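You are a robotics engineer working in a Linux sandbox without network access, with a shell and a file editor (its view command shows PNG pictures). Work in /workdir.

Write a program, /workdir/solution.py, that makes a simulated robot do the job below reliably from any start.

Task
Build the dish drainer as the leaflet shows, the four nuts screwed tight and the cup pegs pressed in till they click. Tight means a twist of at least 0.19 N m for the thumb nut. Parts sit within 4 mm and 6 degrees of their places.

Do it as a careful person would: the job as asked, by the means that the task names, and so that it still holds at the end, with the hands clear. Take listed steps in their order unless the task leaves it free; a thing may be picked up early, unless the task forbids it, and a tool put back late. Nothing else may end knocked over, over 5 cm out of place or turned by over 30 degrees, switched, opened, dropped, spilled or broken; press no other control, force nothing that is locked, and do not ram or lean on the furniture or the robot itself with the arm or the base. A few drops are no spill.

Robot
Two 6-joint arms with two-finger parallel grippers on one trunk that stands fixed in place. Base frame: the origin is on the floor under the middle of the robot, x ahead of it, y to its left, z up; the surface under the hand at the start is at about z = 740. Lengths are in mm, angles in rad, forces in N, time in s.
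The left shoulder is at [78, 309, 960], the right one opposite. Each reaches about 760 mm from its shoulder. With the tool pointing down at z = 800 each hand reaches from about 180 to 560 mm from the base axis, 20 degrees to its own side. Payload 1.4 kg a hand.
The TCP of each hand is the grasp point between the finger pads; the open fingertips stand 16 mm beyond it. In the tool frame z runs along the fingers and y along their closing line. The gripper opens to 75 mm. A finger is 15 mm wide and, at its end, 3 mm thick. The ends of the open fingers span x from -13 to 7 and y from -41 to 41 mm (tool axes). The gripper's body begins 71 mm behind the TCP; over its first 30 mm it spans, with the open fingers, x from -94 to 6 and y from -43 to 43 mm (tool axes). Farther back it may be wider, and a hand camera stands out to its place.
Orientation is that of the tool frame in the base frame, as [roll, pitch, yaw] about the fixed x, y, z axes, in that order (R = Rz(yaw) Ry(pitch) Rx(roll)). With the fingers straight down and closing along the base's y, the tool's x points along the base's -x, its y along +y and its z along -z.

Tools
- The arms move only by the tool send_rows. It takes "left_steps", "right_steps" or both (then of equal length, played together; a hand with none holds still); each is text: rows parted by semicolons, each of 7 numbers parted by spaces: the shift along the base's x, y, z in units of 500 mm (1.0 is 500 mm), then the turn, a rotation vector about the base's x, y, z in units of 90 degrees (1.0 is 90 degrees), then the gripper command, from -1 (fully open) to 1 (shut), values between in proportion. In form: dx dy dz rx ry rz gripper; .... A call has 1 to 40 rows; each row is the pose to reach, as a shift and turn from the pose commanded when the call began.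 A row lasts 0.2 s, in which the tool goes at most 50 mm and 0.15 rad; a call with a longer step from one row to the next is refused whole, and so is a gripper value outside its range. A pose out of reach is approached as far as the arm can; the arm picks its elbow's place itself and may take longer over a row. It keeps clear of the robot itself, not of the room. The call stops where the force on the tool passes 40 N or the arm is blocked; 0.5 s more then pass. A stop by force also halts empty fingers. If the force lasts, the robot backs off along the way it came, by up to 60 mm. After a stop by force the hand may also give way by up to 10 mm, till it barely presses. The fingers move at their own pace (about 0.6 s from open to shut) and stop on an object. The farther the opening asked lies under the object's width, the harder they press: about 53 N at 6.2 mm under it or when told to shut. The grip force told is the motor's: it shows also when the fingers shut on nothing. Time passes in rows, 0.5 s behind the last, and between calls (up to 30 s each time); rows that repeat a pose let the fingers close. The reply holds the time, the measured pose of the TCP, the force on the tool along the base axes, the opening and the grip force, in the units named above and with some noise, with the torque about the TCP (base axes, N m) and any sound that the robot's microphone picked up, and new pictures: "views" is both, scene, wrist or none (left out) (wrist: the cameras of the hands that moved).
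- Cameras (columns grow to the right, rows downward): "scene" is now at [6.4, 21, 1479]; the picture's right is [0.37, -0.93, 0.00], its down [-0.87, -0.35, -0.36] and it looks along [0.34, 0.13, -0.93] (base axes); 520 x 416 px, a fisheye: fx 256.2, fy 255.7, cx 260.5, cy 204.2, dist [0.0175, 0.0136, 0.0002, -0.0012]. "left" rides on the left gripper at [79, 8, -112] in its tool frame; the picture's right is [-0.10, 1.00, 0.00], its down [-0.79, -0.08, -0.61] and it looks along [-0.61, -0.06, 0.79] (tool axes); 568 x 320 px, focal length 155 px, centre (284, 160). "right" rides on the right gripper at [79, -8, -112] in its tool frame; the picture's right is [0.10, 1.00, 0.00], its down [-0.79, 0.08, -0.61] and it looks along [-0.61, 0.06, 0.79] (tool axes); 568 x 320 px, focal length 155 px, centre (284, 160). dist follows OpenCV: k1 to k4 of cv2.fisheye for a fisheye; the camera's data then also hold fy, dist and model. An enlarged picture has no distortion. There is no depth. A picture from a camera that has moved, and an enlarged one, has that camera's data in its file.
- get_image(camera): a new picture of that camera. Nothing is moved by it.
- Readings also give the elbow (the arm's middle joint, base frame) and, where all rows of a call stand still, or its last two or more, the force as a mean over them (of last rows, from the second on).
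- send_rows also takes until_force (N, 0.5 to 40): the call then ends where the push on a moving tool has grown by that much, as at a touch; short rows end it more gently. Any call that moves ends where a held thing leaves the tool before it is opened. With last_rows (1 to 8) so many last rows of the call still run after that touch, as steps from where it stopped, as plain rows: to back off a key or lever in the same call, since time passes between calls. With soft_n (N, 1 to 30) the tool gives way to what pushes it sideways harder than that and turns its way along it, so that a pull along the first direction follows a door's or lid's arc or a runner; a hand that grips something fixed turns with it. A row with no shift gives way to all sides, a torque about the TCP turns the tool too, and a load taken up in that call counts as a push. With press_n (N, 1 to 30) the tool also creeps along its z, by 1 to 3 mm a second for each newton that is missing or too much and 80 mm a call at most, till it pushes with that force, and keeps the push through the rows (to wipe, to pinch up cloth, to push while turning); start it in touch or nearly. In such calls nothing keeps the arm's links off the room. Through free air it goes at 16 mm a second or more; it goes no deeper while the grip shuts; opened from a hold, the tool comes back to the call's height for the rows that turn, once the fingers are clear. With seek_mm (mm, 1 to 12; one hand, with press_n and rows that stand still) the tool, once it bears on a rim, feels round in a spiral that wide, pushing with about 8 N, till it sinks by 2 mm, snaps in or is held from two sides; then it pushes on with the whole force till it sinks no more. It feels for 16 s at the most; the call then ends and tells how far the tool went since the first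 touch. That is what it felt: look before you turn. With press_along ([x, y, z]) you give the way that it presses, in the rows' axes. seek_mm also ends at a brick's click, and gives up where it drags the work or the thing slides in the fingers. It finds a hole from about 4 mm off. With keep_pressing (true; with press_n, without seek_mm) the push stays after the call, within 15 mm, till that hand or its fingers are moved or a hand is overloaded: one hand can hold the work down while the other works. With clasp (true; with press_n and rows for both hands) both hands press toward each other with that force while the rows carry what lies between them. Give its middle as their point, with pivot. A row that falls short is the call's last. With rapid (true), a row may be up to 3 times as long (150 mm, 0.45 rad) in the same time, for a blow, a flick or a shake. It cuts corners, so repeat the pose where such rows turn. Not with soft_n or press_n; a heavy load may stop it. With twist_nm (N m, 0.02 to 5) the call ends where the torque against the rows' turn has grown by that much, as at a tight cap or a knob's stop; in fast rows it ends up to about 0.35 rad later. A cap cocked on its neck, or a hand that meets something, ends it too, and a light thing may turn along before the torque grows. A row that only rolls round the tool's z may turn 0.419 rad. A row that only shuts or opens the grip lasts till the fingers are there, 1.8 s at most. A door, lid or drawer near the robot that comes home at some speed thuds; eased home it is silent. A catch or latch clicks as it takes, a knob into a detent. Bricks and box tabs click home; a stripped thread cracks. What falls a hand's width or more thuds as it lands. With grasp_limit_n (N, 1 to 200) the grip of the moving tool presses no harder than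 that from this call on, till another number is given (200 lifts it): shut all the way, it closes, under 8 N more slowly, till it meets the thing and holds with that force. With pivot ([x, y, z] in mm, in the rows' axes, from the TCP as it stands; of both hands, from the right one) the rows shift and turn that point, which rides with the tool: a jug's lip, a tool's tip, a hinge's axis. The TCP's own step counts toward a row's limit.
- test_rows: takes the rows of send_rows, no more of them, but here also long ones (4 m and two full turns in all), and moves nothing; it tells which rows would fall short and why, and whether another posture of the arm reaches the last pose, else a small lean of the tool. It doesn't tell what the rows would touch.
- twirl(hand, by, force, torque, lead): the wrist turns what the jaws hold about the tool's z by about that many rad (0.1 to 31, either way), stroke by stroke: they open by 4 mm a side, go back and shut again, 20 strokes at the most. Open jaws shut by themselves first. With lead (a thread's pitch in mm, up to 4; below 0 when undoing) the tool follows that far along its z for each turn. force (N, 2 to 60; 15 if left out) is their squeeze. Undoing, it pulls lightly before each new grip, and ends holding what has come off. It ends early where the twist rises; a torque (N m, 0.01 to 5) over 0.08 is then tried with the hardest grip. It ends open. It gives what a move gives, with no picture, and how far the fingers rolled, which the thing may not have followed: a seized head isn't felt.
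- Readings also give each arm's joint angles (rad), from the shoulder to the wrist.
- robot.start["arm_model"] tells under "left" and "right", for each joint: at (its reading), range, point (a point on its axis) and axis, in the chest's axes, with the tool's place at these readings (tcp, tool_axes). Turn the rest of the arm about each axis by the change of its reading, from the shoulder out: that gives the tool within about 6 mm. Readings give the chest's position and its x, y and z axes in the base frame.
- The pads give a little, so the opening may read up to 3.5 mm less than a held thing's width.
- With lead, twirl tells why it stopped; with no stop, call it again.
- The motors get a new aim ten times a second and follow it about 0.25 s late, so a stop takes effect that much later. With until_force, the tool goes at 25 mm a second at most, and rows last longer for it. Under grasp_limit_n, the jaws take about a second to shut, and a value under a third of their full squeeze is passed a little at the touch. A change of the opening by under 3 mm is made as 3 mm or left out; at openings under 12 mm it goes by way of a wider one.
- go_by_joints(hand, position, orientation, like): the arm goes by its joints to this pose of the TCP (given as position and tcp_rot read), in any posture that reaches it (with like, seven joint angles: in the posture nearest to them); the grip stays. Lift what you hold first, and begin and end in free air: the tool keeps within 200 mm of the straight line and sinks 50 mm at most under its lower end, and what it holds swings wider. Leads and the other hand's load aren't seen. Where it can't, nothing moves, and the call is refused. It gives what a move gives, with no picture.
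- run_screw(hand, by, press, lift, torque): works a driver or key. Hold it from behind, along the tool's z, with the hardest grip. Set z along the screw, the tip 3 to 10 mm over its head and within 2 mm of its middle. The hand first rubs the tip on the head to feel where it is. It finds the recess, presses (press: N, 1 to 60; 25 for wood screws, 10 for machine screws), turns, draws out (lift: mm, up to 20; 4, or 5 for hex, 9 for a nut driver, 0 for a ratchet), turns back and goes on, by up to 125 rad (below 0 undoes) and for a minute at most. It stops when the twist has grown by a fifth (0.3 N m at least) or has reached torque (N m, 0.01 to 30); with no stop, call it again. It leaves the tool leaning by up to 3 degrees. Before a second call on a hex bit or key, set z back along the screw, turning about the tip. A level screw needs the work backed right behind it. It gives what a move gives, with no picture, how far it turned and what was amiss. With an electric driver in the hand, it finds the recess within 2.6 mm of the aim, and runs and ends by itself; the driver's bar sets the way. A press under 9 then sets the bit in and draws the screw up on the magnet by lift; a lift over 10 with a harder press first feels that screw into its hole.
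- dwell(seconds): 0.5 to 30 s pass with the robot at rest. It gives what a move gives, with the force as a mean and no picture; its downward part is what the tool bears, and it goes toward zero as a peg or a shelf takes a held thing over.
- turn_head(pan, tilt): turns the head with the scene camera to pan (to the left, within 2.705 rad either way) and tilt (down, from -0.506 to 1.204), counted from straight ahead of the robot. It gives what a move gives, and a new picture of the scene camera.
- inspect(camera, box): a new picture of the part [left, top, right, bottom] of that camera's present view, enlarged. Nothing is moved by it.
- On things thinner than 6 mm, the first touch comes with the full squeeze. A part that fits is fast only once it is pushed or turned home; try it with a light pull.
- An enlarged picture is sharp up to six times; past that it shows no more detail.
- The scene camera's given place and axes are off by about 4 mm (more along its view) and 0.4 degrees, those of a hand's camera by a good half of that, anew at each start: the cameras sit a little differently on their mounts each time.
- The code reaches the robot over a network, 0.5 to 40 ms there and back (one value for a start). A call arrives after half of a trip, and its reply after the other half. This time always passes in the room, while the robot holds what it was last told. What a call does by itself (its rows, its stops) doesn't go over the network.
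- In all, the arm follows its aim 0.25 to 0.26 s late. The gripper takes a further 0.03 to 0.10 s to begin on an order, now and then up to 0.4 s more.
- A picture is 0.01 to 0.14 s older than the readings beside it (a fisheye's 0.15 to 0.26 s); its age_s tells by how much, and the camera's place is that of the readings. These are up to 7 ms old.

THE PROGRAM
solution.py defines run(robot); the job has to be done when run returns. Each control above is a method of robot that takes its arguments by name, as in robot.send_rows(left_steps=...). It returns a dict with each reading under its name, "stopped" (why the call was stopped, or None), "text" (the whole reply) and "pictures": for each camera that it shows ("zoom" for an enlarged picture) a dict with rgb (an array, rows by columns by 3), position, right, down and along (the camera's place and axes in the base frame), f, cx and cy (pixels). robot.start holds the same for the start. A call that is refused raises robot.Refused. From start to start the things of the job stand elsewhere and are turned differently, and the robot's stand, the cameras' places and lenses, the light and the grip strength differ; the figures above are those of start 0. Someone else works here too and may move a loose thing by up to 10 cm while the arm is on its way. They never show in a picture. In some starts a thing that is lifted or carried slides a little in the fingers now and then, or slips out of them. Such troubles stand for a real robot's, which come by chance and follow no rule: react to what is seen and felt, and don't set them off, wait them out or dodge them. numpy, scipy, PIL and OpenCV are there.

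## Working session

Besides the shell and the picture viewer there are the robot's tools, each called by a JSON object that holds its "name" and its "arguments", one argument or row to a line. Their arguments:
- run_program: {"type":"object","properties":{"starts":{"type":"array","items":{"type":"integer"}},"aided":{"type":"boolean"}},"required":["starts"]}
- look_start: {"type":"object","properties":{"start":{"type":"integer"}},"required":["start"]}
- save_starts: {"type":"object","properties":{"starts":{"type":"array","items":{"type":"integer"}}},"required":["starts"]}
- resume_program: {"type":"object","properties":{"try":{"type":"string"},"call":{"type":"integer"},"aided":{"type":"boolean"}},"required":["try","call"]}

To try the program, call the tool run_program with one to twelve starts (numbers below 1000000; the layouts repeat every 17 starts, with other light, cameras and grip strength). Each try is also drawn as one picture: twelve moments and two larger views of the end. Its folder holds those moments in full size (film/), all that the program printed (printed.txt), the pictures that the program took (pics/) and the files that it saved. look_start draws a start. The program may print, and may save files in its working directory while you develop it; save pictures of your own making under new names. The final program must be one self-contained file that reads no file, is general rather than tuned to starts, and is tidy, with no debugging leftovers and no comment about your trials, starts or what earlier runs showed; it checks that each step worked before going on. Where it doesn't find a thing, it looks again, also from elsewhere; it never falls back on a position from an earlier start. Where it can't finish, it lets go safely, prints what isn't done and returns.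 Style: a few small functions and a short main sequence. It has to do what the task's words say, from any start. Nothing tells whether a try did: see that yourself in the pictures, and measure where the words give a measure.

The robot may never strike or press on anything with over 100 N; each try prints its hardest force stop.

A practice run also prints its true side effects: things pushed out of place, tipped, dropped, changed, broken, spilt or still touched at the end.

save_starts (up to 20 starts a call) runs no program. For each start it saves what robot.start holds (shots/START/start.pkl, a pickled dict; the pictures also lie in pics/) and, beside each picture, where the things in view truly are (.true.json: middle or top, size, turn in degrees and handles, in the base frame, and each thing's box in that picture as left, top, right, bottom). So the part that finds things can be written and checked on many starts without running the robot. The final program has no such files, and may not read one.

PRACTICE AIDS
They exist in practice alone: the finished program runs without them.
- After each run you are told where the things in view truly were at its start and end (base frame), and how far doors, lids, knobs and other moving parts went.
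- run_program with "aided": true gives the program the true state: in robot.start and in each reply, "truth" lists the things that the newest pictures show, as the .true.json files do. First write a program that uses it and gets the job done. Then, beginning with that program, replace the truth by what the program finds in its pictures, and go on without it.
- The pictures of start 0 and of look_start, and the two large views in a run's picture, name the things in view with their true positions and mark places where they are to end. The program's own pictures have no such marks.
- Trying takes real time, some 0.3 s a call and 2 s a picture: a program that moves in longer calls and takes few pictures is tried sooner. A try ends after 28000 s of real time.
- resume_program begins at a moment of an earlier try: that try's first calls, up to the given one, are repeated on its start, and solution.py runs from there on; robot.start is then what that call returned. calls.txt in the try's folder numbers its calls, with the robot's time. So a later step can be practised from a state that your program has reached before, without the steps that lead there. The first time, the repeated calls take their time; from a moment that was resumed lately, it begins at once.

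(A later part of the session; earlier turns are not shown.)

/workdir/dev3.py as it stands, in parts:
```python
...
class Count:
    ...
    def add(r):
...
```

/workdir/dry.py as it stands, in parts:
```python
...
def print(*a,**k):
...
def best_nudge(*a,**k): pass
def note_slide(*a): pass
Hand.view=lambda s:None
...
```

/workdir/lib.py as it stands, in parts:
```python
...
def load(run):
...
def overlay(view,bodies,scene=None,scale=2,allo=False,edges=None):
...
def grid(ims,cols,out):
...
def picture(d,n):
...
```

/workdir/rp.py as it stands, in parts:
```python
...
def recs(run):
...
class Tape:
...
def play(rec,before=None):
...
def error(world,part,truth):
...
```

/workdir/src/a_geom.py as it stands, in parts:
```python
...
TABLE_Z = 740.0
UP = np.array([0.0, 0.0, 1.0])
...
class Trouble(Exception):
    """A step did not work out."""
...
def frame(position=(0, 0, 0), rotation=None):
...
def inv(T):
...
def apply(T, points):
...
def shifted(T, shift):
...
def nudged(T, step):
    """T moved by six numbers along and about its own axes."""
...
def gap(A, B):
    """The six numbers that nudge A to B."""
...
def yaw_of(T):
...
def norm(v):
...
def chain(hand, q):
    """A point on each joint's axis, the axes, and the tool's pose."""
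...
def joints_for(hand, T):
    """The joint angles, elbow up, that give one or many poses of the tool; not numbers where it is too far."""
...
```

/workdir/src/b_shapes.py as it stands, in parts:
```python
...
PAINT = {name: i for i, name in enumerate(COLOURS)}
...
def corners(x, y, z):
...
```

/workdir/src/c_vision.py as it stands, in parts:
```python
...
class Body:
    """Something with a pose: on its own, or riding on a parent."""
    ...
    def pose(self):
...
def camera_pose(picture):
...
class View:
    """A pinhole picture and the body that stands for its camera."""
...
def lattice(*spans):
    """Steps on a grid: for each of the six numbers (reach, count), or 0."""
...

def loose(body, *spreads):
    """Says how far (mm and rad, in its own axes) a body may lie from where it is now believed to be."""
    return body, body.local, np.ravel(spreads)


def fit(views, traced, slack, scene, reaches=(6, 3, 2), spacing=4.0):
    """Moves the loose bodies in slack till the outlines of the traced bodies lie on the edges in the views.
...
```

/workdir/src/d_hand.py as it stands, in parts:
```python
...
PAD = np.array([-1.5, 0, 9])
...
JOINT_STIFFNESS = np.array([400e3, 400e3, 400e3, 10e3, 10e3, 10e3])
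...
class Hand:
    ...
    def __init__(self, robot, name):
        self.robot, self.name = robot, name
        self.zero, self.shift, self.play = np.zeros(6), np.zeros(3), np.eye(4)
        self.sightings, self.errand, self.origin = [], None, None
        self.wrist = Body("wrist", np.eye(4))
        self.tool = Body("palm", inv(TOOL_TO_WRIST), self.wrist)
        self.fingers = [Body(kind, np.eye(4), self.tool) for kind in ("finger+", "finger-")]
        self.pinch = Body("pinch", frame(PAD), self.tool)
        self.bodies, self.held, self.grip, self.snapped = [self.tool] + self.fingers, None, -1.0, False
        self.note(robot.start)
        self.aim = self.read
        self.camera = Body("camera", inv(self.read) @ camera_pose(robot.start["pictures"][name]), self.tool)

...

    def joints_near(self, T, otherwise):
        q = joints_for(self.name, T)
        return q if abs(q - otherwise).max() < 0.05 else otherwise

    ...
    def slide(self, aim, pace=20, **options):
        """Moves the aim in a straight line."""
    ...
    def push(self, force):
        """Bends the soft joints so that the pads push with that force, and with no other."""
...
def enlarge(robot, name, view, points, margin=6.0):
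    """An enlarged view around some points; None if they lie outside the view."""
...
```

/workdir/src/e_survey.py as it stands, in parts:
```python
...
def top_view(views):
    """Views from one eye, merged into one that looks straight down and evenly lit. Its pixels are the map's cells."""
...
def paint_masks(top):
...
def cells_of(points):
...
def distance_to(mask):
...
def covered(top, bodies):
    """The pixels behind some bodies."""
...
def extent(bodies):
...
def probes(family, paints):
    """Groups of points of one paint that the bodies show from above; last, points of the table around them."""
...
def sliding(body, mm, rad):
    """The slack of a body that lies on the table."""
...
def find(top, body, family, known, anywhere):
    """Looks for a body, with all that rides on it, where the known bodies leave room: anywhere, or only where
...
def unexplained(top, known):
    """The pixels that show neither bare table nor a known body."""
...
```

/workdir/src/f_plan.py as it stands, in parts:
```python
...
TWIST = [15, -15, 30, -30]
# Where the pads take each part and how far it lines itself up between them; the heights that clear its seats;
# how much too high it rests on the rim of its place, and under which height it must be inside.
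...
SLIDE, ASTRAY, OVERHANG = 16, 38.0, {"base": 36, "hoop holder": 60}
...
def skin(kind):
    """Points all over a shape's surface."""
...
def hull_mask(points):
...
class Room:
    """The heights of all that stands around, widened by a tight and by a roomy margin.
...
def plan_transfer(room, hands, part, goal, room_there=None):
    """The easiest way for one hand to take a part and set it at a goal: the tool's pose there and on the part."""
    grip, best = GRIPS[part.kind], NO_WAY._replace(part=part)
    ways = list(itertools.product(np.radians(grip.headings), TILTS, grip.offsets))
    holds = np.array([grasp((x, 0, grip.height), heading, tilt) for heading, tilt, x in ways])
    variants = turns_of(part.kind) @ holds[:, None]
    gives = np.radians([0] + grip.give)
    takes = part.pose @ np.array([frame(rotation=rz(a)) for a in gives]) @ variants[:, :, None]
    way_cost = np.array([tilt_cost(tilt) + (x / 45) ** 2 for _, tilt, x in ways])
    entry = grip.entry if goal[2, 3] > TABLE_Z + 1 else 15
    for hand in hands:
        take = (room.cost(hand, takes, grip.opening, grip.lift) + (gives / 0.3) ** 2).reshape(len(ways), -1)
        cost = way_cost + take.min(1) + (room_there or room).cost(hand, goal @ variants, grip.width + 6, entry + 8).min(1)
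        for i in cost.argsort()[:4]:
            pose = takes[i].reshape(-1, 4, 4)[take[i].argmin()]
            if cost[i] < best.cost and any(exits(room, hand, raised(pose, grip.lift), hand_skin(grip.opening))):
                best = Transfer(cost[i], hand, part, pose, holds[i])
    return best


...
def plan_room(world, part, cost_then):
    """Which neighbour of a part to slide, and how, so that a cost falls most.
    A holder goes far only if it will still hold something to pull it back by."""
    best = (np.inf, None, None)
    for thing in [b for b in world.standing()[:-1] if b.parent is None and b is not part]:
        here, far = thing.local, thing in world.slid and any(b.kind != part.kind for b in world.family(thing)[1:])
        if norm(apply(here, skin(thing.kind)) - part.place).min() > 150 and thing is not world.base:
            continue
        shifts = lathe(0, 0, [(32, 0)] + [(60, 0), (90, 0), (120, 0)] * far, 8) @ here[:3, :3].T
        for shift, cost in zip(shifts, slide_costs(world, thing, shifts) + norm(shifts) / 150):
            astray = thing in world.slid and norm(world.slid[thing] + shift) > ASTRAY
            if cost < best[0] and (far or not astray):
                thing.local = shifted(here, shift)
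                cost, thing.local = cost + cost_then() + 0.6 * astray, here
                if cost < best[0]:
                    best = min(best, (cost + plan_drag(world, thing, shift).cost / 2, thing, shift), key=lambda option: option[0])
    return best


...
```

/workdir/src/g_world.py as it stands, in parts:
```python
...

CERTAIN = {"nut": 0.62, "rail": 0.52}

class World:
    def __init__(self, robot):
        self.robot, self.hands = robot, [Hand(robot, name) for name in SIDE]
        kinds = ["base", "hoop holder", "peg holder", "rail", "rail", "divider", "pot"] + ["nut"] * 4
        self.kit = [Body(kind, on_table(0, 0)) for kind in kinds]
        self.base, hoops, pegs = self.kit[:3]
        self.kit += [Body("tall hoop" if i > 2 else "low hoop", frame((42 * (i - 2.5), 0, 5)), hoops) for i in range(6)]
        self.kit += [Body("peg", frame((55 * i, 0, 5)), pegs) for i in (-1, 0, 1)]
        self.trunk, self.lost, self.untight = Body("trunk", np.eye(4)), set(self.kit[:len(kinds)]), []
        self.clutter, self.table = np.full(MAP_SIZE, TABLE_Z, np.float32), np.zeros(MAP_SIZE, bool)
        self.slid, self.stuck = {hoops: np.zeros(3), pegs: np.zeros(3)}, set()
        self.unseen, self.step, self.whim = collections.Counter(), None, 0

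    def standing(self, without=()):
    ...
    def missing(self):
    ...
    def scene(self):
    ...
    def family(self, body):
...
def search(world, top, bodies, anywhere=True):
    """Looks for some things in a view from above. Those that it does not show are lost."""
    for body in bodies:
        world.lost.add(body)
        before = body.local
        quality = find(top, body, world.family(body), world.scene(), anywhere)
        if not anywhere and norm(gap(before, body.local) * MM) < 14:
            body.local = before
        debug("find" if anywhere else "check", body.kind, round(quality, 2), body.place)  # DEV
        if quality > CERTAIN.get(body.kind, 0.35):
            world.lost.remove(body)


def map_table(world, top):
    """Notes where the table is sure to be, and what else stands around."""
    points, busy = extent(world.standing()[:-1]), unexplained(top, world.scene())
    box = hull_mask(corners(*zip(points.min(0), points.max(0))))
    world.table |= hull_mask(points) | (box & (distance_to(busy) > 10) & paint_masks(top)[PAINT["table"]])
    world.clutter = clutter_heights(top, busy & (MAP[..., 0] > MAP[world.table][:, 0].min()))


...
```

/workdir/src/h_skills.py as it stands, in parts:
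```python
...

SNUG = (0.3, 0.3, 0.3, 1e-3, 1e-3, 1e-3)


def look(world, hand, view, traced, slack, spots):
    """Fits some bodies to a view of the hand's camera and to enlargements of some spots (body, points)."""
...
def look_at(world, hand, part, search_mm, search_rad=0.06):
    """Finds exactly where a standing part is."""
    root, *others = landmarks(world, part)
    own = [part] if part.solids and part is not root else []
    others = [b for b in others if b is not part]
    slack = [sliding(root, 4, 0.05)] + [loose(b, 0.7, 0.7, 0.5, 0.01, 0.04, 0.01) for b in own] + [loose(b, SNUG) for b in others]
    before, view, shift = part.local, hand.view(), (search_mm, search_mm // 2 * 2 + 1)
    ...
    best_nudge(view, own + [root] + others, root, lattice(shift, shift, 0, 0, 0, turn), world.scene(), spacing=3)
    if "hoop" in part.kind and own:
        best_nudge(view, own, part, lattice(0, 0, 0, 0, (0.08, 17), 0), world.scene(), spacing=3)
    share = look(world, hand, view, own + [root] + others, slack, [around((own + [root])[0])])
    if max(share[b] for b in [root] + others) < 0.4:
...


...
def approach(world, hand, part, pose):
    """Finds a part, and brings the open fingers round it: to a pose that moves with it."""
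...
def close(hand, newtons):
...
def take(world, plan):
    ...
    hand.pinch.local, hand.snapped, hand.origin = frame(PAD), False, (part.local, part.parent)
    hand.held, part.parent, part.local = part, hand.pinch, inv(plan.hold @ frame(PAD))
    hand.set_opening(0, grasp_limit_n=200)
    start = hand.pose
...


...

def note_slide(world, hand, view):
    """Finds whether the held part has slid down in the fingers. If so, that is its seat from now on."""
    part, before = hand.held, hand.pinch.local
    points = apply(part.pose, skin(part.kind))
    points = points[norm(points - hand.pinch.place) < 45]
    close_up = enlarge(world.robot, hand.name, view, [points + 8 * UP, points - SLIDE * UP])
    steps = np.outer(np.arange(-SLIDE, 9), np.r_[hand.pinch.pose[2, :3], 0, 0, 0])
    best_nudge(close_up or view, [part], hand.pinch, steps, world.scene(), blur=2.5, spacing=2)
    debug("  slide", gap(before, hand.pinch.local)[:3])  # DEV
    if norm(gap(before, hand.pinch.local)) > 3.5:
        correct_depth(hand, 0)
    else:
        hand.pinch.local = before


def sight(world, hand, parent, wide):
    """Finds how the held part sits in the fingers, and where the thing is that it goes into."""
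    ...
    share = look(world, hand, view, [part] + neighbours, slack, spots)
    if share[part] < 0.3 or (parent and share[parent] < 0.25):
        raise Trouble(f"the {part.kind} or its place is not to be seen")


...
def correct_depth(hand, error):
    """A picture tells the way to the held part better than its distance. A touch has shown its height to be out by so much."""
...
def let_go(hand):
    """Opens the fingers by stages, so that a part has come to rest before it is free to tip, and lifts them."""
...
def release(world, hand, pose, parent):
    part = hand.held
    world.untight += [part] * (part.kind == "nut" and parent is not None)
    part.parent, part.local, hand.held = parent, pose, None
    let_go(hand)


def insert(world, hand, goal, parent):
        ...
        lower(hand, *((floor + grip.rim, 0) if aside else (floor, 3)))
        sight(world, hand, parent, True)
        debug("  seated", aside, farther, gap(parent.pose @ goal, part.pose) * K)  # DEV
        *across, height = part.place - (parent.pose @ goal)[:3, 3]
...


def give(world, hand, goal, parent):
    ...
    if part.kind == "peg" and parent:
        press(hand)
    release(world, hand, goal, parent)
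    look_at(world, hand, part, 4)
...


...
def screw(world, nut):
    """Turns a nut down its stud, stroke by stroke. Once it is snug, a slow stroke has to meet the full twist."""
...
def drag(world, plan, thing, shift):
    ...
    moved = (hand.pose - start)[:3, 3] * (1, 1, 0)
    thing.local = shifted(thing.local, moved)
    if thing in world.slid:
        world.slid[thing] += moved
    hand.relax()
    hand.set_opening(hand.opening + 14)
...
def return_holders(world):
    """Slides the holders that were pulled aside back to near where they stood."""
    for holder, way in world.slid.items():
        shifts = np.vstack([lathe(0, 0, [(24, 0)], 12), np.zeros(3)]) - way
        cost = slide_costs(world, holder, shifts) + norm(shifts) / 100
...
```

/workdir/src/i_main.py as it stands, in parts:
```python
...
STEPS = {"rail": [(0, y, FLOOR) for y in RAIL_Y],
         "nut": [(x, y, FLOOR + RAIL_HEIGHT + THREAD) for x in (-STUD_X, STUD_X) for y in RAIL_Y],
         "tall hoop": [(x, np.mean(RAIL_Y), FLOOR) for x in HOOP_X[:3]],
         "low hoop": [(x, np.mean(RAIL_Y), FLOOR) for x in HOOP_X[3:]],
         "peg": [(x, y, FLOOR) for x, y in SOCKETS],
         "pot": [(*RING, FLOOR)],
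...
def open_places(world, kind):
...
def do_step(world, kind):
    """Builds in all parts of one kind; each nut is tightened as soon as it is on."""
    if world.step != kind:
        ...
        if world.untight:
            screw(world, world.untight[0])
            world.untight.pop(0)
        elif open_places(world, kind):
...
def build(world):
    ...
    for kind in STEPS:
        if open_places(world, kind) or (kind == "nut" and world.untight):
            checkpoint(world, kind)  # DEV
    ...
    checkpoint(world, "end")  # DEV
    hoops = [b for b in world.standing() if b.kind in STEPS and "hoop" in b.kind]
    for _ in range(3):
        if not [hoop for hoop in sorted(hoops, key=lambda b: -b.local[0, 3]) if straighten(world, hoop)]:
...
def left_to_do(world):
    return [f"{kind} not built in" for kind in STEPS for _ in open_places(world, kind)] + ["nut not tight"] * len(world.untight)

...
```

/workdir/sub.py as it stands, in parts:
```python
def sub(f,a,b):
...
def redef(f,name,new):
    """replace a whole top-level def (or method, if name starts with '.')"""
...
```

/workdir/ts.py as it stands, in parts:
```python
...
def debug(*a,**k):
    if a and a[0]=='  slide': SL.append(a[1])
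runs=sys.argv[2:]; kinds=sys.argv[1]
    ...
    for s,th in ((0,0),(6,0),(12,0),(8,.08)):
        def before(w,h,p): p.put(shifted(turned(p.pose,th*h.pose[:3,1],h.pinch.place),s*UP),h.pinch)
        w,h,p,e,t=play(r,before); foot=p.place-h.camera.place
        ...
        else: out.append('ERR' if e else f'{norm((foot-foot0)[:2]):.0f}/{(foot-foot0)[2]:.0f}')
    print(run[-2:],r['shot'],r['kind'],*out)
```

```bash
cd /workdir
cat > sv.py <<'E'
# offline first-survey test on recorded runs
exec(open('lib.py').read())
def first_top(d):
    z=sorted(glob.glob(d+'/pics/*_zoom.png'))[:8]
    ps=[picture(d,int(os.path.basename(f)[:3])) for f in z]
    return top_view([View(p,Body('camera',camera_pose(p))) for p in ps])
class Fake:
    def __init__(s,d): s.start=pickle.load(open('shots/0/start.pkl','rb'))
def fresh(): return World(Fake(None))
E
cat > t2.py <<'E'
exec(open('sv.py').read())
from multiprocessing import Pool
def one(d):
    top=first_top(d); w=fresh(); Q=[]
    global debug
    debug=lambda *a,**k: Q.append((a[1],a[2]))
    search(w,top,w.missing()[:3])
    h=w.kit[1]; fam=w.family(h); w.lost.add(h); known=w.scene()
    hidden = distance_to(covered(top, known)) < 3
    masks = {paint: np.where(hidden, 0.6, mask) for paint, mask in paint_masks(top).items()}
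    groups=probes(fam,masks); eye=top.camera.place; sh=[]
    for paint,points in groups:
        p=points-eye; c=cells_of(eye[:2]+p[:,:2]*(TABLE_Z-eye[2])/p[:,2:]); sh.append((list(PAINT)[paint],round(float(masks[paint][c].mean()),2)))
    share,_=fit([top],fam,[sliding(h,8,.3)],known+fam,(2,),2)
    return d[5:],[q for k,q in Q],sh,np.array(list(share.values()))
for r in Pool(2).imap(one,sorted(glob.glob('runs/052_*'))): print(*r)
E
OMP_NUM_THREADS=1 python t2.py
```

```text
052_start51 [np.float64(0.68), np.float64(0.53), np.float64(0.64)] [('teal', 0.94), ('wood', 0.72), ('white', 0.78), ('table', 0.53)] [0.75 0.7  0.69 0.73 0.7  0.84 0.68]
052_start52 [np.float64(0.47), np.float64(0.31), np.float64(0.74)] [('teal', 0.5), ('wood', 0.69), ('white', 0.88), ('table', 0.56)] [0.92 0.69 0.69 0.67 0.54 0.42 0.19]
052_start53 [np.float64(0.72), np.float64(0.47), np.float64(0.64)] [('teal', 0.72), ('wood', 0.62), ('white', 0.97), ('table', 0.47)] [0.84 0.7  0.63 0.65 0.67 0.71 0.69]
052_start54 [np.float64(0.73), np.float64(0.47), np.float64(0.64)] [('teal', 0.84), ('wood', 0.69), ('white', 0.88), ('table', 0.66)] [0.83 0.75 0.7  0.74 0.69 0.63 0.71]
052_start56 [np.float64(0.71), np.float64(0.47), np.float64(0.64)] [('teal', 0.91), ('wood', 0.66), ('white', 0.91), ('table', 0.53)] [0.86 0.73 0.59 0.55 0.65 0.72 0.66]
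052_start59 [np.float64(0.62), np.float64(0.47), np.float64(0.66)] [('teal', 0.91), ('wood', 0.88), ('white', 0.78), ('table', 0.53)] [0.98 0.72 0.61 0.62 0.67 0.64 0.7 ]
052_start61 [np.float64(0.79), np.float64(0.46), np.float64(0.75)] [('teal', 0.84), ('wood', 0.72), ('white', 0.91), ('table', 0.5)] [0.97 0.69 0.67 0.7  0.74 0.79 0.65]
052_start62 [np.float64(0.81), np.float64(0.45), np.float64(0.63)] [('teal', 0.81), ('wood', 0.78), ('white', 0.75), ('table', 0.5)] [1.   0.67 0.54 0.59 0.69 0.53 0.66]
052_start65 [np.float64(0.81), np.float64(0.46), np.float64(0.74)] [('teal', 0.81), ('wood', 0.84), ('white', 0.91), ('table', 0.56)] [0.95 0.66 0.67 0.71 0.67 0.72 0.63]
052_start66 [np.float64(0.52), np.float64(0.34), np.float64(0.67)] [('teal', 0.97), ('wood', 0.69), ('white', 0.78), ('table', 0.59)] [0.62 0.25 0.57 0.55 0.65 0.73 0.35]
052_start67 [np.float64(0.88), np.float64(0.51), np.float64(0.77)] [('teal', 0.97), ('wood', 0.72), ('white', 1.0), ('table', 0.56)] [0.99 0.73 0.71 0.69 0.74 0.85 0.7 ]
052_start78 [np.float64(0.76), np.float64(0.45), np.float64(0.69)] [('teal', 0.72), ('wood', 0.69), ('white', 0.91), ('table', 0.44)] [0.96 0.66 0.67 0.69 0.68 0.82 0.66]
```

```bash
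cd /workdir && cat > t2.py <<'E'
exec(open('sv.py').read())
from multiprocessing import Pool
CERTAIN.update({'hoop holder':0.2,'peg holder':0.2})
def one(d):
    top=first_top(d); w=fresh(); Q=[]
    global debug
    debug=lambda *a,**k: Q.append(float(a[2]))
    search(w,top,w.missing()); true=list(Q); Q.clear()
    w2=fresh(); known=w.scene(); false=[]
    for b in [w2.kit[i] for i in (0,1,2,3,5,6,7)]: false.append(round(float(find(top,b,w2.family(b),known,True)),2))
    B=w.kit[:5]; c0=top.camera.local
    share,_=fit([top],B,[loose(top.camera,0,0,20,0,0,0)]+[sliding(b,12,.1) for b in B],known,(3,2,2),2)
    return d[5:],np.array(true),'false',np.array(false),'dz %.1f'%gap(c0,top.camera.local)[2]
for r in Pool(2).imap(one,sorted(glob.glob('runs/052_*')+glob.glob('runs/043_*'))): print(*r)
E
OMP_NUM_THREADS=1 python t2.py
```

```text
043_start34 [0.89 0.52 0.69 0.92 0.63 0.74 0.67 0.94 0.94 0.88 0.84] false [0.05 0.02 0.03 0.19 0.   0.09 0.48] dz 2.4
043_start36 [0.72 0.43 0.67 0.67 0.62 0.84 0.78 0.91 0.91 0.97 0.75] false [0.02 0.01 0.   0.18 0.04 0.12 0.4 ] dz 2.6
043_start38 [0.73 0.43 0.79 0.87 0.74 0.83 0.67 0.91 0.97 0.91 0.97] false [0.05 0.05 0.   0.18 0.   0.09 0.42] dz -1.1
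043_start39 [0.72 0.43 0.68 0.74 0.61 0.9  0.72 0.89 0.86 0.79 0.79] false [0.06 0.11 0.04 0.18 0.04 0.1  0.45] dz 2.2
043_start40 [0.54 0.5  0.69 0.66 0.63 0.65 0.69 0.85 0.8  0.82 0.78] false [0.04 0.   0.   0.18 0.   0.18 0.48] dz -0.4
043_start41 [0.76 0.44 0.67 0.67 0.66 0.88 0.62 0.91 0.89 0.82 0.73] false [0.04 0.12 0.03 0.18 0.03 0.14 0.41] dz 6.4
043_start42 [0.71 0.48 0.64 0.62 0.55 0.81 0.89 0.94 0.91 0.84 0.69] false [0.03 0.01 0.   0.18 0.   0.18 0.46] dz 3.8
043_start44 [0.71 0.49 0.73 0.61 0.6  0.88 0.86 0.97 0.97 0.8  0.78] false [0.02 0.   0.   0.19 0.   0.1  0.52] dz 2.1
043_start45 [0.79 0.49 0.73 0.63 0.64 0.95 0.48 0.94 0.97 0.94 0.77] false [0.03 0.01 0.03 0.18 0.13 0.15 0.45] dz 4.5
043_start47 [0.73 0.43 0.69 0.68 0.55 0.86 0.77 1.   0.84 0.81 0.88] false [0.04 0.01 0.   0.18 0.01 0.14 0.36] dz 3.7
043_start50 [0.79 0.43 0.78 0.69 0.62 0.88 0.65 0.97 0.94 0.88 0.88] false [0.06 0.02 0.   0.18 0.03 0.12 0.43] dz 6.2
043_start77 [0.7  0.39 0.6  0.6  0.6  0.89 0.75 0.97 0.95 0.73 0.36] false [0.04 0.   0.   0.19 0.   0.05 0.36] dz 7.5
052_start51 [0.68 0.53 0.64 0.89 0.57 0.82 0.69 0.88 0.84 0.83 0.75] false [0.03 0.02 0.03 0.19 0.   0.13 0.43] dz 8.4
052_start52 [0.47 0.31 0.74 0.61 0.57 0.73 0.52 1.   0.97 0.94 0.78] false [0.05 0.07 0.04 0.2  0.13 0.1  0.52] dz -12.3
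052_start53 [0.72 0.47 0.64 0.65 0.64 0.76 0.81 0.91 0.85 0.76 0.73] false [0.02 0.01 0.   0.18 0.   0.14 0.53] dz -1.2
052_start54 [0.73 0.47 0.64 0.66 0.62 0.92 0.62 0.97 0.93 0.82 0.74] false [0.05 0.06 0.04 0.17 0.06 0.15 0.44] dz -0.2
052_start56 [0.71 0.47 0.64 0.76 0.68 0.92 0.86 0.95 0.84 0.84 0.73] false [0.07 0.11 0.02 0.18 0.06 0.07 0.41] dz 3.9
052_start59 [0.62 0.47 0.66 0.83 0.62 0.84 0.79 0.97 0.97 0.84 0.8 ] false [0.04 0.02 0.   0.18 0.   0.2  0.34] dz 3.5
052_start61 [0.79 0.46 0.75 0.66 0.65 0.84 0.76 0.95 0.88 0.87 0.77] false [0.04 0.   0.   0.17 0.   0.13 0.49] dz 2.4
052_start62 [0.81 0.45 0.63 0.93 0.74 0.98 0.55 1.   0.97 1.   0.97] false [0.04 0.02 0.04 0.18 0.12 0.15 0.42] dz -2.0
052_start65 [0.81 0.46 0.74 0.65 0.62 0.77 0.68 0.89 0.94 0.9  0.75] false [0.02 0.03 0.   0.19 0.   0.09 0.37] dz 0.4
052_start66 [0.52 0.34 0.67 0.68 0.54 0.9  0.7  0.97 0.79 0.76 0.72] false [0.04 0.05 0.02 0.17 0.1  0.23 0.48] dz 10.6
052_start67 [0.88 0.51 0.77 0.66 0.66 0.87 0.76 0.93 0.92 0.88 0.7 ] false [0.04 0.03 0.   0.19 0.03 0.15 0.39] dz 3.3
052_start78 [0.76 0.45 0.69 0.67 0.64 0.84 0.75 0.89 0.97 0.88 0.79] false [0.03 0.   0.   0.18 0.   0.15 0.38] dz -3.1
```

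```bash
cd /workdir && python sh.py 052_start66 105 106; sed -n 1,58p src/b_shapes.py
```

```text
# ---------------------------------------------------------------- shapes of the kit (mm, foot at z = 0)

COLOURS = {"table": (165, 152, 128), "tray": (60, 68, 77), "wood": (160, 118, 66), "hole": (38, 26, 14),
           "pit": (22, 25, 28), "teal": (30, 135, 122), "white": (180, 176, 172), "steel": (150, 145, 142),
           "black": (30, 30, 30), "robot": (55, 53, 52), "shade": (112, 108, 100)}
PAINT = {name: i for i, name in enumerate(COLOURS)}


class Solid:
    """A convex piece of a part. Its outline is matched in pictures if it is traced."""

    def __init__(self, points, paint, traced=True, bulk=True):
        self.paint, self.traced, self.bulk = PAINT[paint], traced, bulk
        hull = ConvexHull(np.asarray(points, float))
        self.planes, face = np.unique(hull.equations.round(4) + 0.0, axis=0, return_inverse=True)
        face = face.ravel()
        edges = [(*np.delete(hull.simplices[i], k), face[i], face[j]) for i, others in enumerate(hull.neighbors)
                 for k, j in enumerate(others) if i < j and face[i] != face[j]]
        edges = np.array(edges)
        self.ends, self.faces = hull.points[edges[:, :2]], edges[:, 2:]
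        self.corners = hull.points[hull.vertices]
        self.centre = (self.corners.min(0) + self.corners.max(0)) / 2
        self.radius = norm(self.corners - self.centre).max()


def corners(x, y, z):
    return np.array(list(itertools.product(x, y, z)), float)


def lathe(x, y, profile, sides=24):
    """Points of a round body about an upright axis, from (radius, height) pairs."""
    a = np.arange(sides) * 2 * np.pi / sides
    grow = 2 / (1 + np.cos(np.pi / sides))
    return np.vstack([np.c_[x + grow * r * np.cos(a), y + grow * r * np.sin(a), np.full(sides, z)] for r, z in profile])


def spot(x, y, z, radius, paint="hole", traced=True):
    """The mouth of a hole."""
    return Solid(lathe(x, y, [(radius, z - 0.02), (radius, z + 0.02)], 16 if radius < 10 else 36), paint, traced, bulk=False)


def rod(a, b, radius, sides=12):
    a, b = np.array(a, float), np.array(b, float)
    axis = unit(b - a)
    u = unit(np.cross(axis, (1, 0, 0) if abs(axis[0]) < 0.9 else (0, 1, 0)))
    ring = lathe(0, 0, [(radius, 0)], sides) @ np.array([u, np.cross(axis, u), axis])
    return np.vstack([a + ring, b + ring])


def rounded_box(x, y, z, r):
    steps = [(0, 1, 1), (0.3, 0.3, 1)]
    cuts = {p for step in steps for p in itertools.permutations(step)}
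    return np.vstack([corners(*[(lo + r * c, hi - r * c) for (lo, hi), c in zip((x, y, z), cut)]) for cut in cuts])


FLOOR, RIM_TOP, STUD_TOP, SOCKET_TOP, RING_TOP = 8.8, 16.0, 40.3, 24.0, 18.0
RAIL_Y, STUD_X = (78.0, -2.0), 125.0
SOCKETS = [(-110.0, -66.0), (-45.0, -66.0), (20.0, -66.0)]
```

View /workdir/v/a.png

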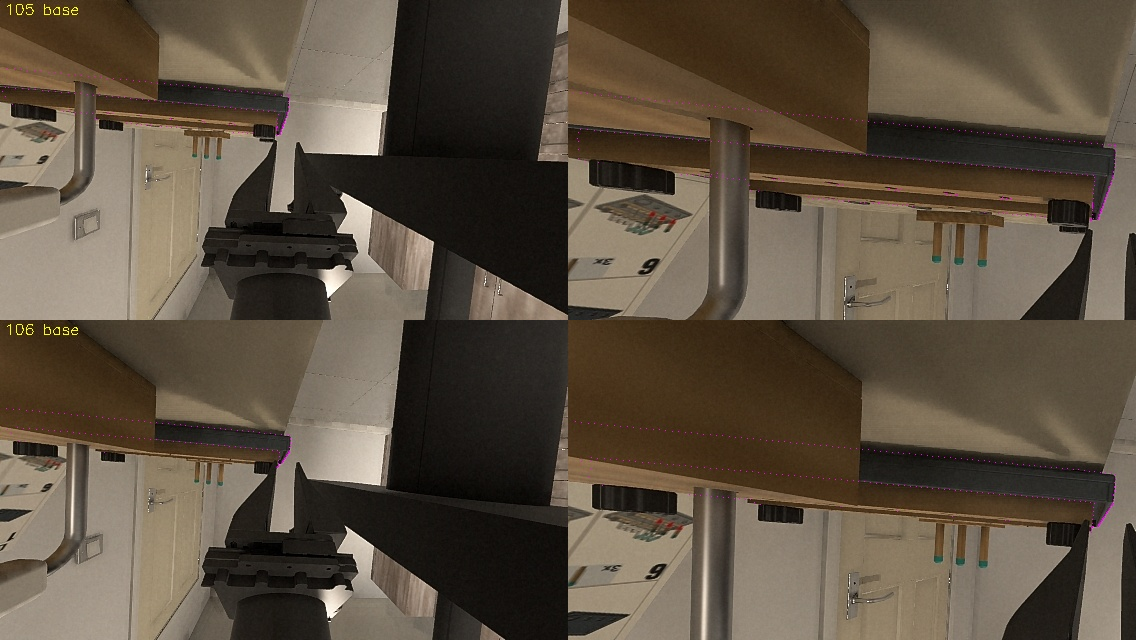

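```bash
cd /workdir && cp -r src bak_052 && cat sub.py && cat > e1.py <<'E'
exec(open('sub.py').read())
sub('g_world','CERTAIN = {"nut": 0.62, "rail": 0.52}','CERTAIN = {"nut": 0.62, "rail": 0.47, "pot": 0.35, "divider": 0.35}')
sub('g_world','CERTAIN.get(body.kind, 0.35)','CERTAIN.get(body.kind, 0.2)')
sub('g_world','''        self.slid, self.stuck = {hoops: np.zeros(3), pegs: np.zeros(3)}, set()''','''        self.holders, self.slid, self.stuck = [hoops, pegs], {body: np.zeros(3) for body in self.kit}, set()''')
sub('g_world','''    points, busy = extent(world.standing()[:-1]), unexplained(top, world.scene())
    box = hull_mask(corners(*zip(points.min(0), points.max(0))))
    world.table |= hull_mask(points) | (box & (distance_to(busy) > 10) & paint_masks(top)[PAINT["table"]])
''','''    busy = unexplained(top, world.scene())
    if not any(way.any() for way in world.slid.values()):
        points = extent(world.standing()[:-1])
        box = hull_mask(corners(*zip(points.min(0), points.max(0))))
        world.table |= hull_mask(points) | (box & (distance_to(busy) > 10) & paint_masks(top)[PAINT["table"]])
''')
sub('f_plan','thing in world.slid and any(','thing in world.holders and any(')
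sub('f_plan','astray = thing in world.slid and','astray = thing in world.holders and')
sub('h_skills','''    thing.local = shifted(thing.local, moved)
    if thing in world.slid:
        world.slid[thing] += moved
''','''    thing.local = shifted(thing.local, moved)
    world.slid[thing] += moved
''')
sub('h_skills','''    for holder, way in world.slid.items():
        shifts''','''    for holder in world.holders:
        way = world.slid[holder]
        shifts''')
redef('d_hand','.push','''    def push(self, force, shift):
        """Bends the soft joints so that the pads push with that much more force, and shifts the aim."""
        points, axes, T = chain(self.name, self.joints)
        bend = np.cross(axes, apply(T, PAD) - points) @ force / JOINT_STIFFNESS
        return self.slide(shifted(chain(self.name, self.joints_near(self.aim, self.joints, 0.4) + bend)[2], shift), 6, hold=2)
''')
sub('d_hand','''    def joints_near(self, T, otherwise):
        q = joints_for(self.name, T)
        return q if abs(q - otherwise).max() < 0.05 else otherwise''','''    def joints_near(self, T, otherwise, within=0.05):
        q = joints_for(self.name, T)
        return q if abs(q - otherwise).max() < within else otherwise''')
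redef('h_skills','press','''def push_home(hand):
    """Pushes the gripped peg straight down, harder and harder, till it clicks."""
    start = apply(hand.read, PAD)
    for _ in range(12):
        if not hand.snapped and hand.force[2] < 30:
            hand.push(-3.5 * UP, (start - apply(hand.read, PAD)) * (0.7, 0.7, 0))
            debug("  press", apply(hand.read, PAD) - start, hand.force, hand.snapped)  # DEV


def press(world, peg):
    """Grips a peg afresh that stands in its socket, and pushes it home."""
    plan = plan_transfer(Room(world, [peg]), world.hands, peg, peg.pose)
    if not plan.hand:
        raise Trouble("there is no room to press a peg")
    approach(world, plan.hand, peg, plan.take)
    plan.hand.snapped = False
    close(plan.hand, 8)
    close(plan.hand, 200)
    push_home(plan.hand)
    let_go(plan.hand)
    if not plan.hand.snapped:
        raise Trouble("a peg does not click")
''')
sub('h_skills','''        press(hand)
''','''        push_home(hand)
''')
sub('h_skills','''    world.untight += [part] * (part.kind == "nut" and parent is not None)
''','''    if parent is world.base and (part.kind == "nut" or (part.kind == "peg" and not hand.snapped)):
        world.untight.append(part)
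''')
sub('h_skills','''        sight(world, hand, parent, True)
        debug("  seated"''','''        if part.kind == "peg" and hand.snapped:
            return
        sight(world, hand, parent, True)
        debug("  seated"''')
sub('i_main','''            screw(world, world.untight[0])
''','''            {"nut": screw, "peg": press}[kind](world, world.untight[0])
''')
sub('i_main','''(kind == "nut" and world.untight)''','''any(part.kind == kind for part in world.untight)''')
sub('i_main','''    return [f"{kind} not built in" for kind in STEPS for _ in open_places(world, kind)] + ["nut not tight"] * len(world.untight)''',
'''    return ([f"{kind} not built in" for kind in STEPS for _ in open_places(world, kind)]
            + [f"{part.kind} not fast" for part in world.untight])''')
sub('i_main','"""Builds in all parts of one kind; each nut is tightened as soon as it is on."""','"""Builds in all parts of one kind; each nut or peg is made fast before the next is fetched."""')
redef('h_skills','note_slide','''def note_slide(world, hand, view):
    """Finds whether the held part has slid down in the fingers. If so, that is its seat from now on."""
    part, before, scene = hand.held, hand.pinch.local, world.scene()
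    points = apply(part.pose, skin(part.kind))
    points = points[norm(points - hand.pinch.place) < 45]
    view = enlarge(world.robot, hand.name, view, [points + 8 * UP, points - SLIDE * UP]) or view
    unmoved = support(view, part, scene)
    best_nudge(view, [part], hand.pinch, np.outer(np.arange(-SLIDE, 9), np.r_[hand.pinch.pose[2, :3], 0, 0, 0]), scene, 2.5, 2)
    debug("  slide", gap(before, hand.pinch.local)[:3], "%.2f %.2f" % (unmoved, support(view, part, scene)))  # DEV
    if norm(gap(before, hand.pinch.local)) > 3.5 and support(view, part, scene) > unmoved:
        correct_depth(hand, 0)
    else:
        hand.pinch.local = before
''')
open('src/c_vision.py','a').write('''def support(view, body, scene):
    """The share of a body's outline that a view shows just about where it should be."""
    trial = Body(body.kind, body.pose)
    return fit([view], [trial], [loose(trial, SNUG)], [trial if b is body else b for b in scene], (2,), 2)[0][trial]


''')
sub('h_skills','''SNUG = (0.3, 0.3, 0.3, 1e-3, 1e-3, 1e-3)


''','')
sub('c_vision','''def loose(body''','''SNUG = (0.3, 0.3, 0.3, 1e-3, 1e-3, 1e-3)


def loose(body''')
sub('h_skills','''    if share[part] < 0.3 or (parent and share[parent] < 0.25):
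''','''    if share[part] < 0.3 or max([share[b] for b in neighbours], default=1) < 0.4:
        hand.pinch.local, part.local = frame(PAD), hand.seat
''')
sub('h_skills','''    hand.held, part.parent, part.local = part, hand.pinch, inv(plan.hold @ frame(PAD))
''','''    hand.seat = inv(plan.hold @ frame(PAD))
    hand.held, part.parent, part.local = part, hand.pinch, hand.seat
''')
sub('d_hand','self.sightings, self.errand, self.origin = [], None, None','self.sightings, self.errand, self.origin, self.seat = [], None, None, None')
E
python e1.py && tail -12 src/c_vision.py && grep -n "world.slid\|\.slid" src/*.py dry.py
```

```text
def sub(f,a,b):
    f='/workdir/src/'+f.removesuffix('.py')+'.py'; s=open(f).read()
    if s.count(a)!=1: print('!! NOT APPLIED',f,s.count(a),a[:70]); return
    open(f,'w').write(s.replace(a,b))
def redef(f,name,new):
    """replace a whole top-level def (or method, if name starts with '.')"""
    import re
    f='/workdir/src/'+f.removesuffix('.py')+'.py'; s=open(f).read()
    pat=(r'^    def %s\(.*?(?=^    def |^    @|^\S|\Z)'%name[1:]) if name[0]=='.' else (r'^def %s\(.*?(?=^[^\s)]|\Z)'%name)
    m=re.search(pat,s,re.S|re.M)
    if not m: print('!! NO DEF',name); return
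    tail=re.search(r'\n*\Z',m[0])[0]
    open(f,'w').write(s[:m.start()]+(new.strip('\n')+tail if new else '')+s[m.end():])
    for body in traced:
        hits = np.concatenate([e.good & (abs(e.misses()) < 1 + 0.5 * e.per_mm) for e in edges if e.body is body])
        share[body] = hits.sum() / max(len(hits), 8)
    return share, (weighted @ J)[:6, :6]


def support(view, body, scene):
    """The share of a body's outline that a view shows just about where it should be."""
    trial = Body(body.kind, body.pose)
    return fit([view], [trial], [loose(trial, SNUG)], [trial if b is body else b for b in scene], (2,), 2)[0][trial]


src/d_hand.py:111:        return self.slide(self.reading_at(T), pace, **options)
src/d_hand.py:116:        self.slide(goal if norm(goal[:3, 3] - self.read[:3, 3]) > 3 else self.aim @ inv(self.read) @ goal, 10)
src/d_hand.py:125:        self.slide(raised(self.read, lift))
src/d_hand.py:131:        return self.slide(shifted(chain(self.name, self.joints_near(self.aim, self.joints, 0.4) + bend)[2], shift), 6, hold=2)
src/f_plan.py:222:            astray = thing in world.holders and norm(world.slid[thing] + shift) > ASTRAY
src/f_plan.py:238:            worst = np.lib.stride_tricks.sliding_window_view(cost, steps + 1).max(1)
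src/g_world.py:16:        self.holders, self.slid, self.stuck = [hoops, pegs], {body: np.zeros(3) for body in self.kit}, set()
src/g_world.py:74:    if not any(way.any() for way in world.slid.values()):
src/h_skills.py:157:        hand.slide(nudged(aim, -np.mean(left, 0)) if left else aim, 8, hold=0)
src/h_skills.py:373:    world.slid[thing] += moved
src/h_skills.py:401:        way = world.slid[holder]
```

```bash
cd /workdir && cat > e1.py <<'E'
exec(open('sub.py').read())
sub('f_plan','''    gives = np.radians([0] + grip.give)
''','''    onto_table = goal[2, 3] < TABLE_Z + 1
    gives = np.radians([0] + grip.give * bool(onto_table))
''')
sub('f_plan','entry = grip.entry if goal[2, 3] > TABLE_Z + 1 else 15','entry = 15 if onto_table else grip.entry')
sub('f_plan','# Where the pads take each part and how far it lines itself up between them; the heights','# Where the pads take each part and how far askew they may, only to move it over the table; the heights')
sub('h_skills','''    if "hoop" in part.kind and own:
        best_nudge(view, own, part, lattice(0, 0, 0, 0, (0.08, 17), 0), world.scene(), spacing=3)
''','''    if "hoop" in part.kind:
        best_nudge(view, [part], part, lattice(0, 0, 0, 0, (0.08, 17), 0), world.scene(), spacing=3)
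    if part.kind == "divider" and part is root:
        best_nudge(view, [part], part, lattice((2, 3), (2, 3), 0, 0, 0, (0.7, 29)), world.scene(), spacing=3)
''')
sub('i_main','''    hoops = [b for b in world.standing() if b.kind in STEPS and "hoop" in b.kind]
''','''    hoops = [b for b in world.standing() if b.kind == "tall hoop"]
''')
E
python e1.py; cat > t1.py <<'E'
exec(open('lib.py').read()); exec(open('rp.py').read())
def debug(*a,**k):
    if a[0] in ('  slide','  look'): print('   ',*a[:3])
def fix(w,h,p): h.seat=p.local
for run,shots in (('052_start51',(164,)),('052_start65',(179,180,182,183,184)),('052_start78',(164,165,169))):
  for r in recs(run):
    if r['shot'] in shots:
        w,h,p,e,t=play(r,fix); y=[x['yaw'] for x in t if x['name']=='pot divider']
        print(run,r['shot'],e,error(w,p,t),np.degrees(yaw_of(p.pose)).round(),y[:1])
E
python t1.py; sed -i 's/def before(w,h,p): p.put/def before(w,h,p): h.seat=p.local; p.put/' ts.py; time python ts.py 'nut|peg|hoop|div|pot' 052_start67
```

```text
      slide [6.9  0.08 9.82] 0.36 0.13
      look {'divider': 0.65, 'base': 0.85, 'rail': 0.85, 'pot': 0.72} wrist:[ 0.48  0.3  -1.06 -0.79 -1.76 -5.71]
052_start51 164 None [-0.57 -1.71 -0.48] -94.0 [85.0]
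      look {'divider': 1.0} wrist:[ 0.3  -0.37 -0.63  4.81 12.96 -1.32]
052_start65 179 None [nan nan -0.] 121.0 [-58.0]
      look {'divider': 0.98} wrist:[-0.22 -0.04 -0.2   0.05  1.06  0.4 ]
052_start65 180 None [nan nan -0.] 121.0 [-58.0]
      look {'divider': 0.7} wrist:[ -0.02   0.55  -0.18  -4.33   1.56 -11.24]
052_start65 182 None [nan nan -0.] -61.0 [-28.0]
      look {'divider': 0.57} wrist:[-0.19  0.12 -0.26  1.35 -0.58 -2.44]
052_start65 183 None [nan nan -0.] -62.0 [-28.0]
      look {'divider': 0.58} wrist:[ 0.    0.   -0.07  0.16 -0.19 -1.87]
052_start65 184 None [nan nan -0.] -63.0 [-28.0]
      look {'divider': 1.0} wrist:[-0.72  0.05 -0.53 -3.82 -5.55 -1.18]
052_start78 164 None [nan nan -0.] 51.0 [-129.0]
      look {'divider': 1.0} wrist:[-0.    0.03 -0.24 -0.84  0.28  0.19]
052_start78 165 None [nan nan -0.] 51.0 [-129.0]
      slide [ 0. -0.  1.] 0.99 1.00
      look {'divider': 1.0, 'base': 0.14, 'rail': 0.9, 'pot': 0.97} wrist:[-0.98 -0.79 -0.18 -0.16  2.35 -1.18]
052_start78 169 None [ 0.    0.41 -0.23] 92.0 [-88.0]
67 3 divider [ 0.  0. -2.] z-5 | 0/2 0/2 0/1
67 31 nut [0. 0. 3.] z-1 | 1/-2 2/-3 1/-2
67 46 nut [0. 0. 0.] z-1 | 0/-0 0/-0 1/0
67 60 nut [-0.  0.  1.] z2 | 0/-1 0/-1 0/-1
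67 77 nut [0. 0. 0.] z-1 | 0/-0 0/-0 1/0
67 94 tall hoop [0. 0. 0.] z1 | 0/-1 0/-1 9/2
67 101 tall hoop [0. 0. 0.] z1 | 0/0 0/0 11/1
67 112 tall hoop [-0. -0. -1.] z1 | 0/1 0/1 10/2
67 119 low hoop [-0. -0. -3.] z-1 | 2/5 1/12 6/8
67 130 low hoop [ 0. -0. -3.] z-1 | 2/5 0/12 6/-1
67 137 low hoop [ 0. -0. -3.] z-1 | 2/5 1/12 7/-0
67 145 peg [-0.  0. -1.] z36 | 0/1 0/1 0/1
67 152 peg [ 0. -0. -2.] z38 | 1/1 1/1 4/1
67 159 peg [-0. -0.  1.] z1 | 0/-1 0/-1 2/-1
67 166 pot [-0. -0.  1.] z-1 | 0/-0 0/-0 0/-0
67 173 divider [0. 0. 1.] z4 | 0/-0 0/-0 5/8
real	0m21.904s
user	0m24.821s
sys	0m0.537s
```

```bash
cd /workdir && cat > e1.py <<'E'
exec(open('sub.py').read())
redef('c_vision','support','''def support(view, body, pose, scene):
    """The share of a body's outline that a view shows, if the body is taken to be at about that pose."""
    trial = Body(body.kind, pose)
    return fit([view], [trial], [loose(trial, SNUG)], [trial if b is body else b for b in scene], (2,), 2)[0][trial]
''')
sub('h_skills','unmoved = support(view, part, scene)','unmoved = support(view, part, part.pose, scene)')
sub('h_skills','(unmoved, support(view, part, scene))','(unmoved, support(view, part, part.pose, scene))')
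sub('h_skills','support(view, part, scene) > unmoved:','support(view, part, part.pose, scene) > max(0.3, 0.8 * unmoved):')
sub('h_skills','''        best_nudge(view, [part], part, lattice((2, 3), (2, 3), 0, 0, 0, (0.7, 29)), world.scene(), spacing=3)
''','''        trials = [nudged(part.local, step) for step in lattice((2, 3), (2, 3), 0, 0, 0, (0.7, 11))]
        part.local = max(trials, key=lambda pose: support(view, part, pose, world.scene()))
''')
E
python e1.py; time python t1.py | grep -v look; sed -i "s/SL.append(a\[1\])/SL.append(a[1]); SU.append(a[2])/; s/^SL=\[\]/SL=[]; SU=[]/; s/print(run\[-2:\],r\['shot'\],r\['kind'\],\*out)/print(run[-2:],r['shot'],r['kind'],*out,SU[-4:])/" ts.py; python ts.py 'nut|hoop|rail' 052_start67
```

```text
      slide [6.9  0.08 9.82] 0.36 0.13
052_start51 164 None [-0.57 -1.71 -0.48] -94.0 [85.0]
052_start65 179 None [nan nan -0.] 121.0 [-58.0]
052_start65 180 None [nan nan -0.] 121.0 [-58.0]
052_start65 182 None [nan nan -0.] -61.0 [-28.0]
052_start65 183 None [nan nan -0.] -62.0 [-28.0]
052_start65 184 None [nan nan -0.] -63.0 [-28.0]
052_start78 164 None [nan nan -0.] 51.0 [-129.0]
052_start78 165 None [nan nan -0.] 51.0 [-129.0]
      slide [ 0. -0.  1.] 0.99 1.00
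052_start78 169 None [ 0.    0.41 -0.23] 92.0 [-88.0]
67 14 rail [0. 0. 2.] z1 | 0/-0 0/-0 0/-1 ['0.84 0.97', '0.30 0.97', '0.25 0.97', '0.37 0.57']
67 24 rail [-0. -0. -1.] z0 | 0/0 0/0 0/-1 ['1.00 1.00', '0.45 1.00', '0.30 1.00', '0.31 0.73']
67 31 nut [0. 0. 3.] z-1 | 1/-2 2/-3 1/-2 ['0.22 0.73', '0.23 0.73', '0.21 0.71', '0.25 0.70']
67 46 nut [0. 0. 0.] z-1 | 0/-0 0/-0 1/0 ['0.78 0.78', '0.31 0.78', '0.26 0.78', '0.27 0.71']
67 60 nut [-0.  0.  1.] z2 | 0/-1 0/-1 0/-1 ['0.67 0.76', '0.19 0.76', '0.20 0.76', '0.17 0.67']
67 77 nut [0. 0. 0.] z-1 | 0/-0 0/-0 1/0 ['0.85 0.85', '0.22 0.85', '0.19 0.85', '0.21 0.78']
67 94 tall hoop [0. 0. 0.] z1 | 0/-1 0/-1 9/2 ['0.79 0.79', '0.52 0.79', '0.42 0.79', '0.45 0.69']
67 101 tall hoop [0. 0. 0.] z1 | 0/0 0/0 11/1 ['0.90 0.90', '0.64 0.90', '0.63 0.90', '0.59 0.77']
67 112 tall hoop [-0. -0. -1.] z1 | 0/1 0/1 10/2 ['0.76 0.76', '0.57 0.76', '0.53 0.76', '0.52 0.72']
67 119 low hoop [-0. -0. -3.] z-1 | 2/5 1/12 6/12 ['0.86 0.82', '0.74 0.82', '0.69 0.67', '0.77 0.70']
67 130 low hoop [ 0. -0. -3.] z-1 | 2/5 0/12 6/-1 ['0.88 0.84', '0.82 0.84', '0.68 0.70', '0.69 0.84']
67 137 low hoop [ 0. -0. -3.] z-1 | 2/5 1/12 7/-0 ['0.91 0.83', '0.81 0.83', '0.74 0.73', '0.67 0.81']
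real	0m3.766s
user	0m3.983s
sys	0m0.102s
```

```bash
cd /workdir && cat > t1.py <<'E'
exec(open('lib.py').read()); exec(open('rp.py').read())
O=[]
for run,shot_,k in (('052_start67',119,1),('052_start67',101,1),('052_start65',183,0),('052_start65',183,1)):
    R=[r for r in recs(run) if r['shot']==shot_][0]
    t=Tape(R); w,args=pickle.loads(R['blob']); h=args[0]; p=h.held or args[1]
    v=[View(q,h.camera) for r in t.all for q in r['pictures'].values()][k]
    O.append(overlay(v,[p],w.scene(),1))
    if p.kind=='divider': print([round(float(support(v,p,nudged(p.local,s),w.scene())),2) for s in lattice(0,0,0,0,0,(.7,11))])
grid(O,2,'v/a.png')
E
python t1.py
```

```text
[0.59, 0.5, 0.49, 0.66, 0.65, 0.65, 0.66, 0.69, 0.84, 0.99, 0.93]
[0.49, 0.41, 0.42, 0.43, 0.6, 0.59, 0.53, 0.64, 0.68, 0.93, 0.58]
```

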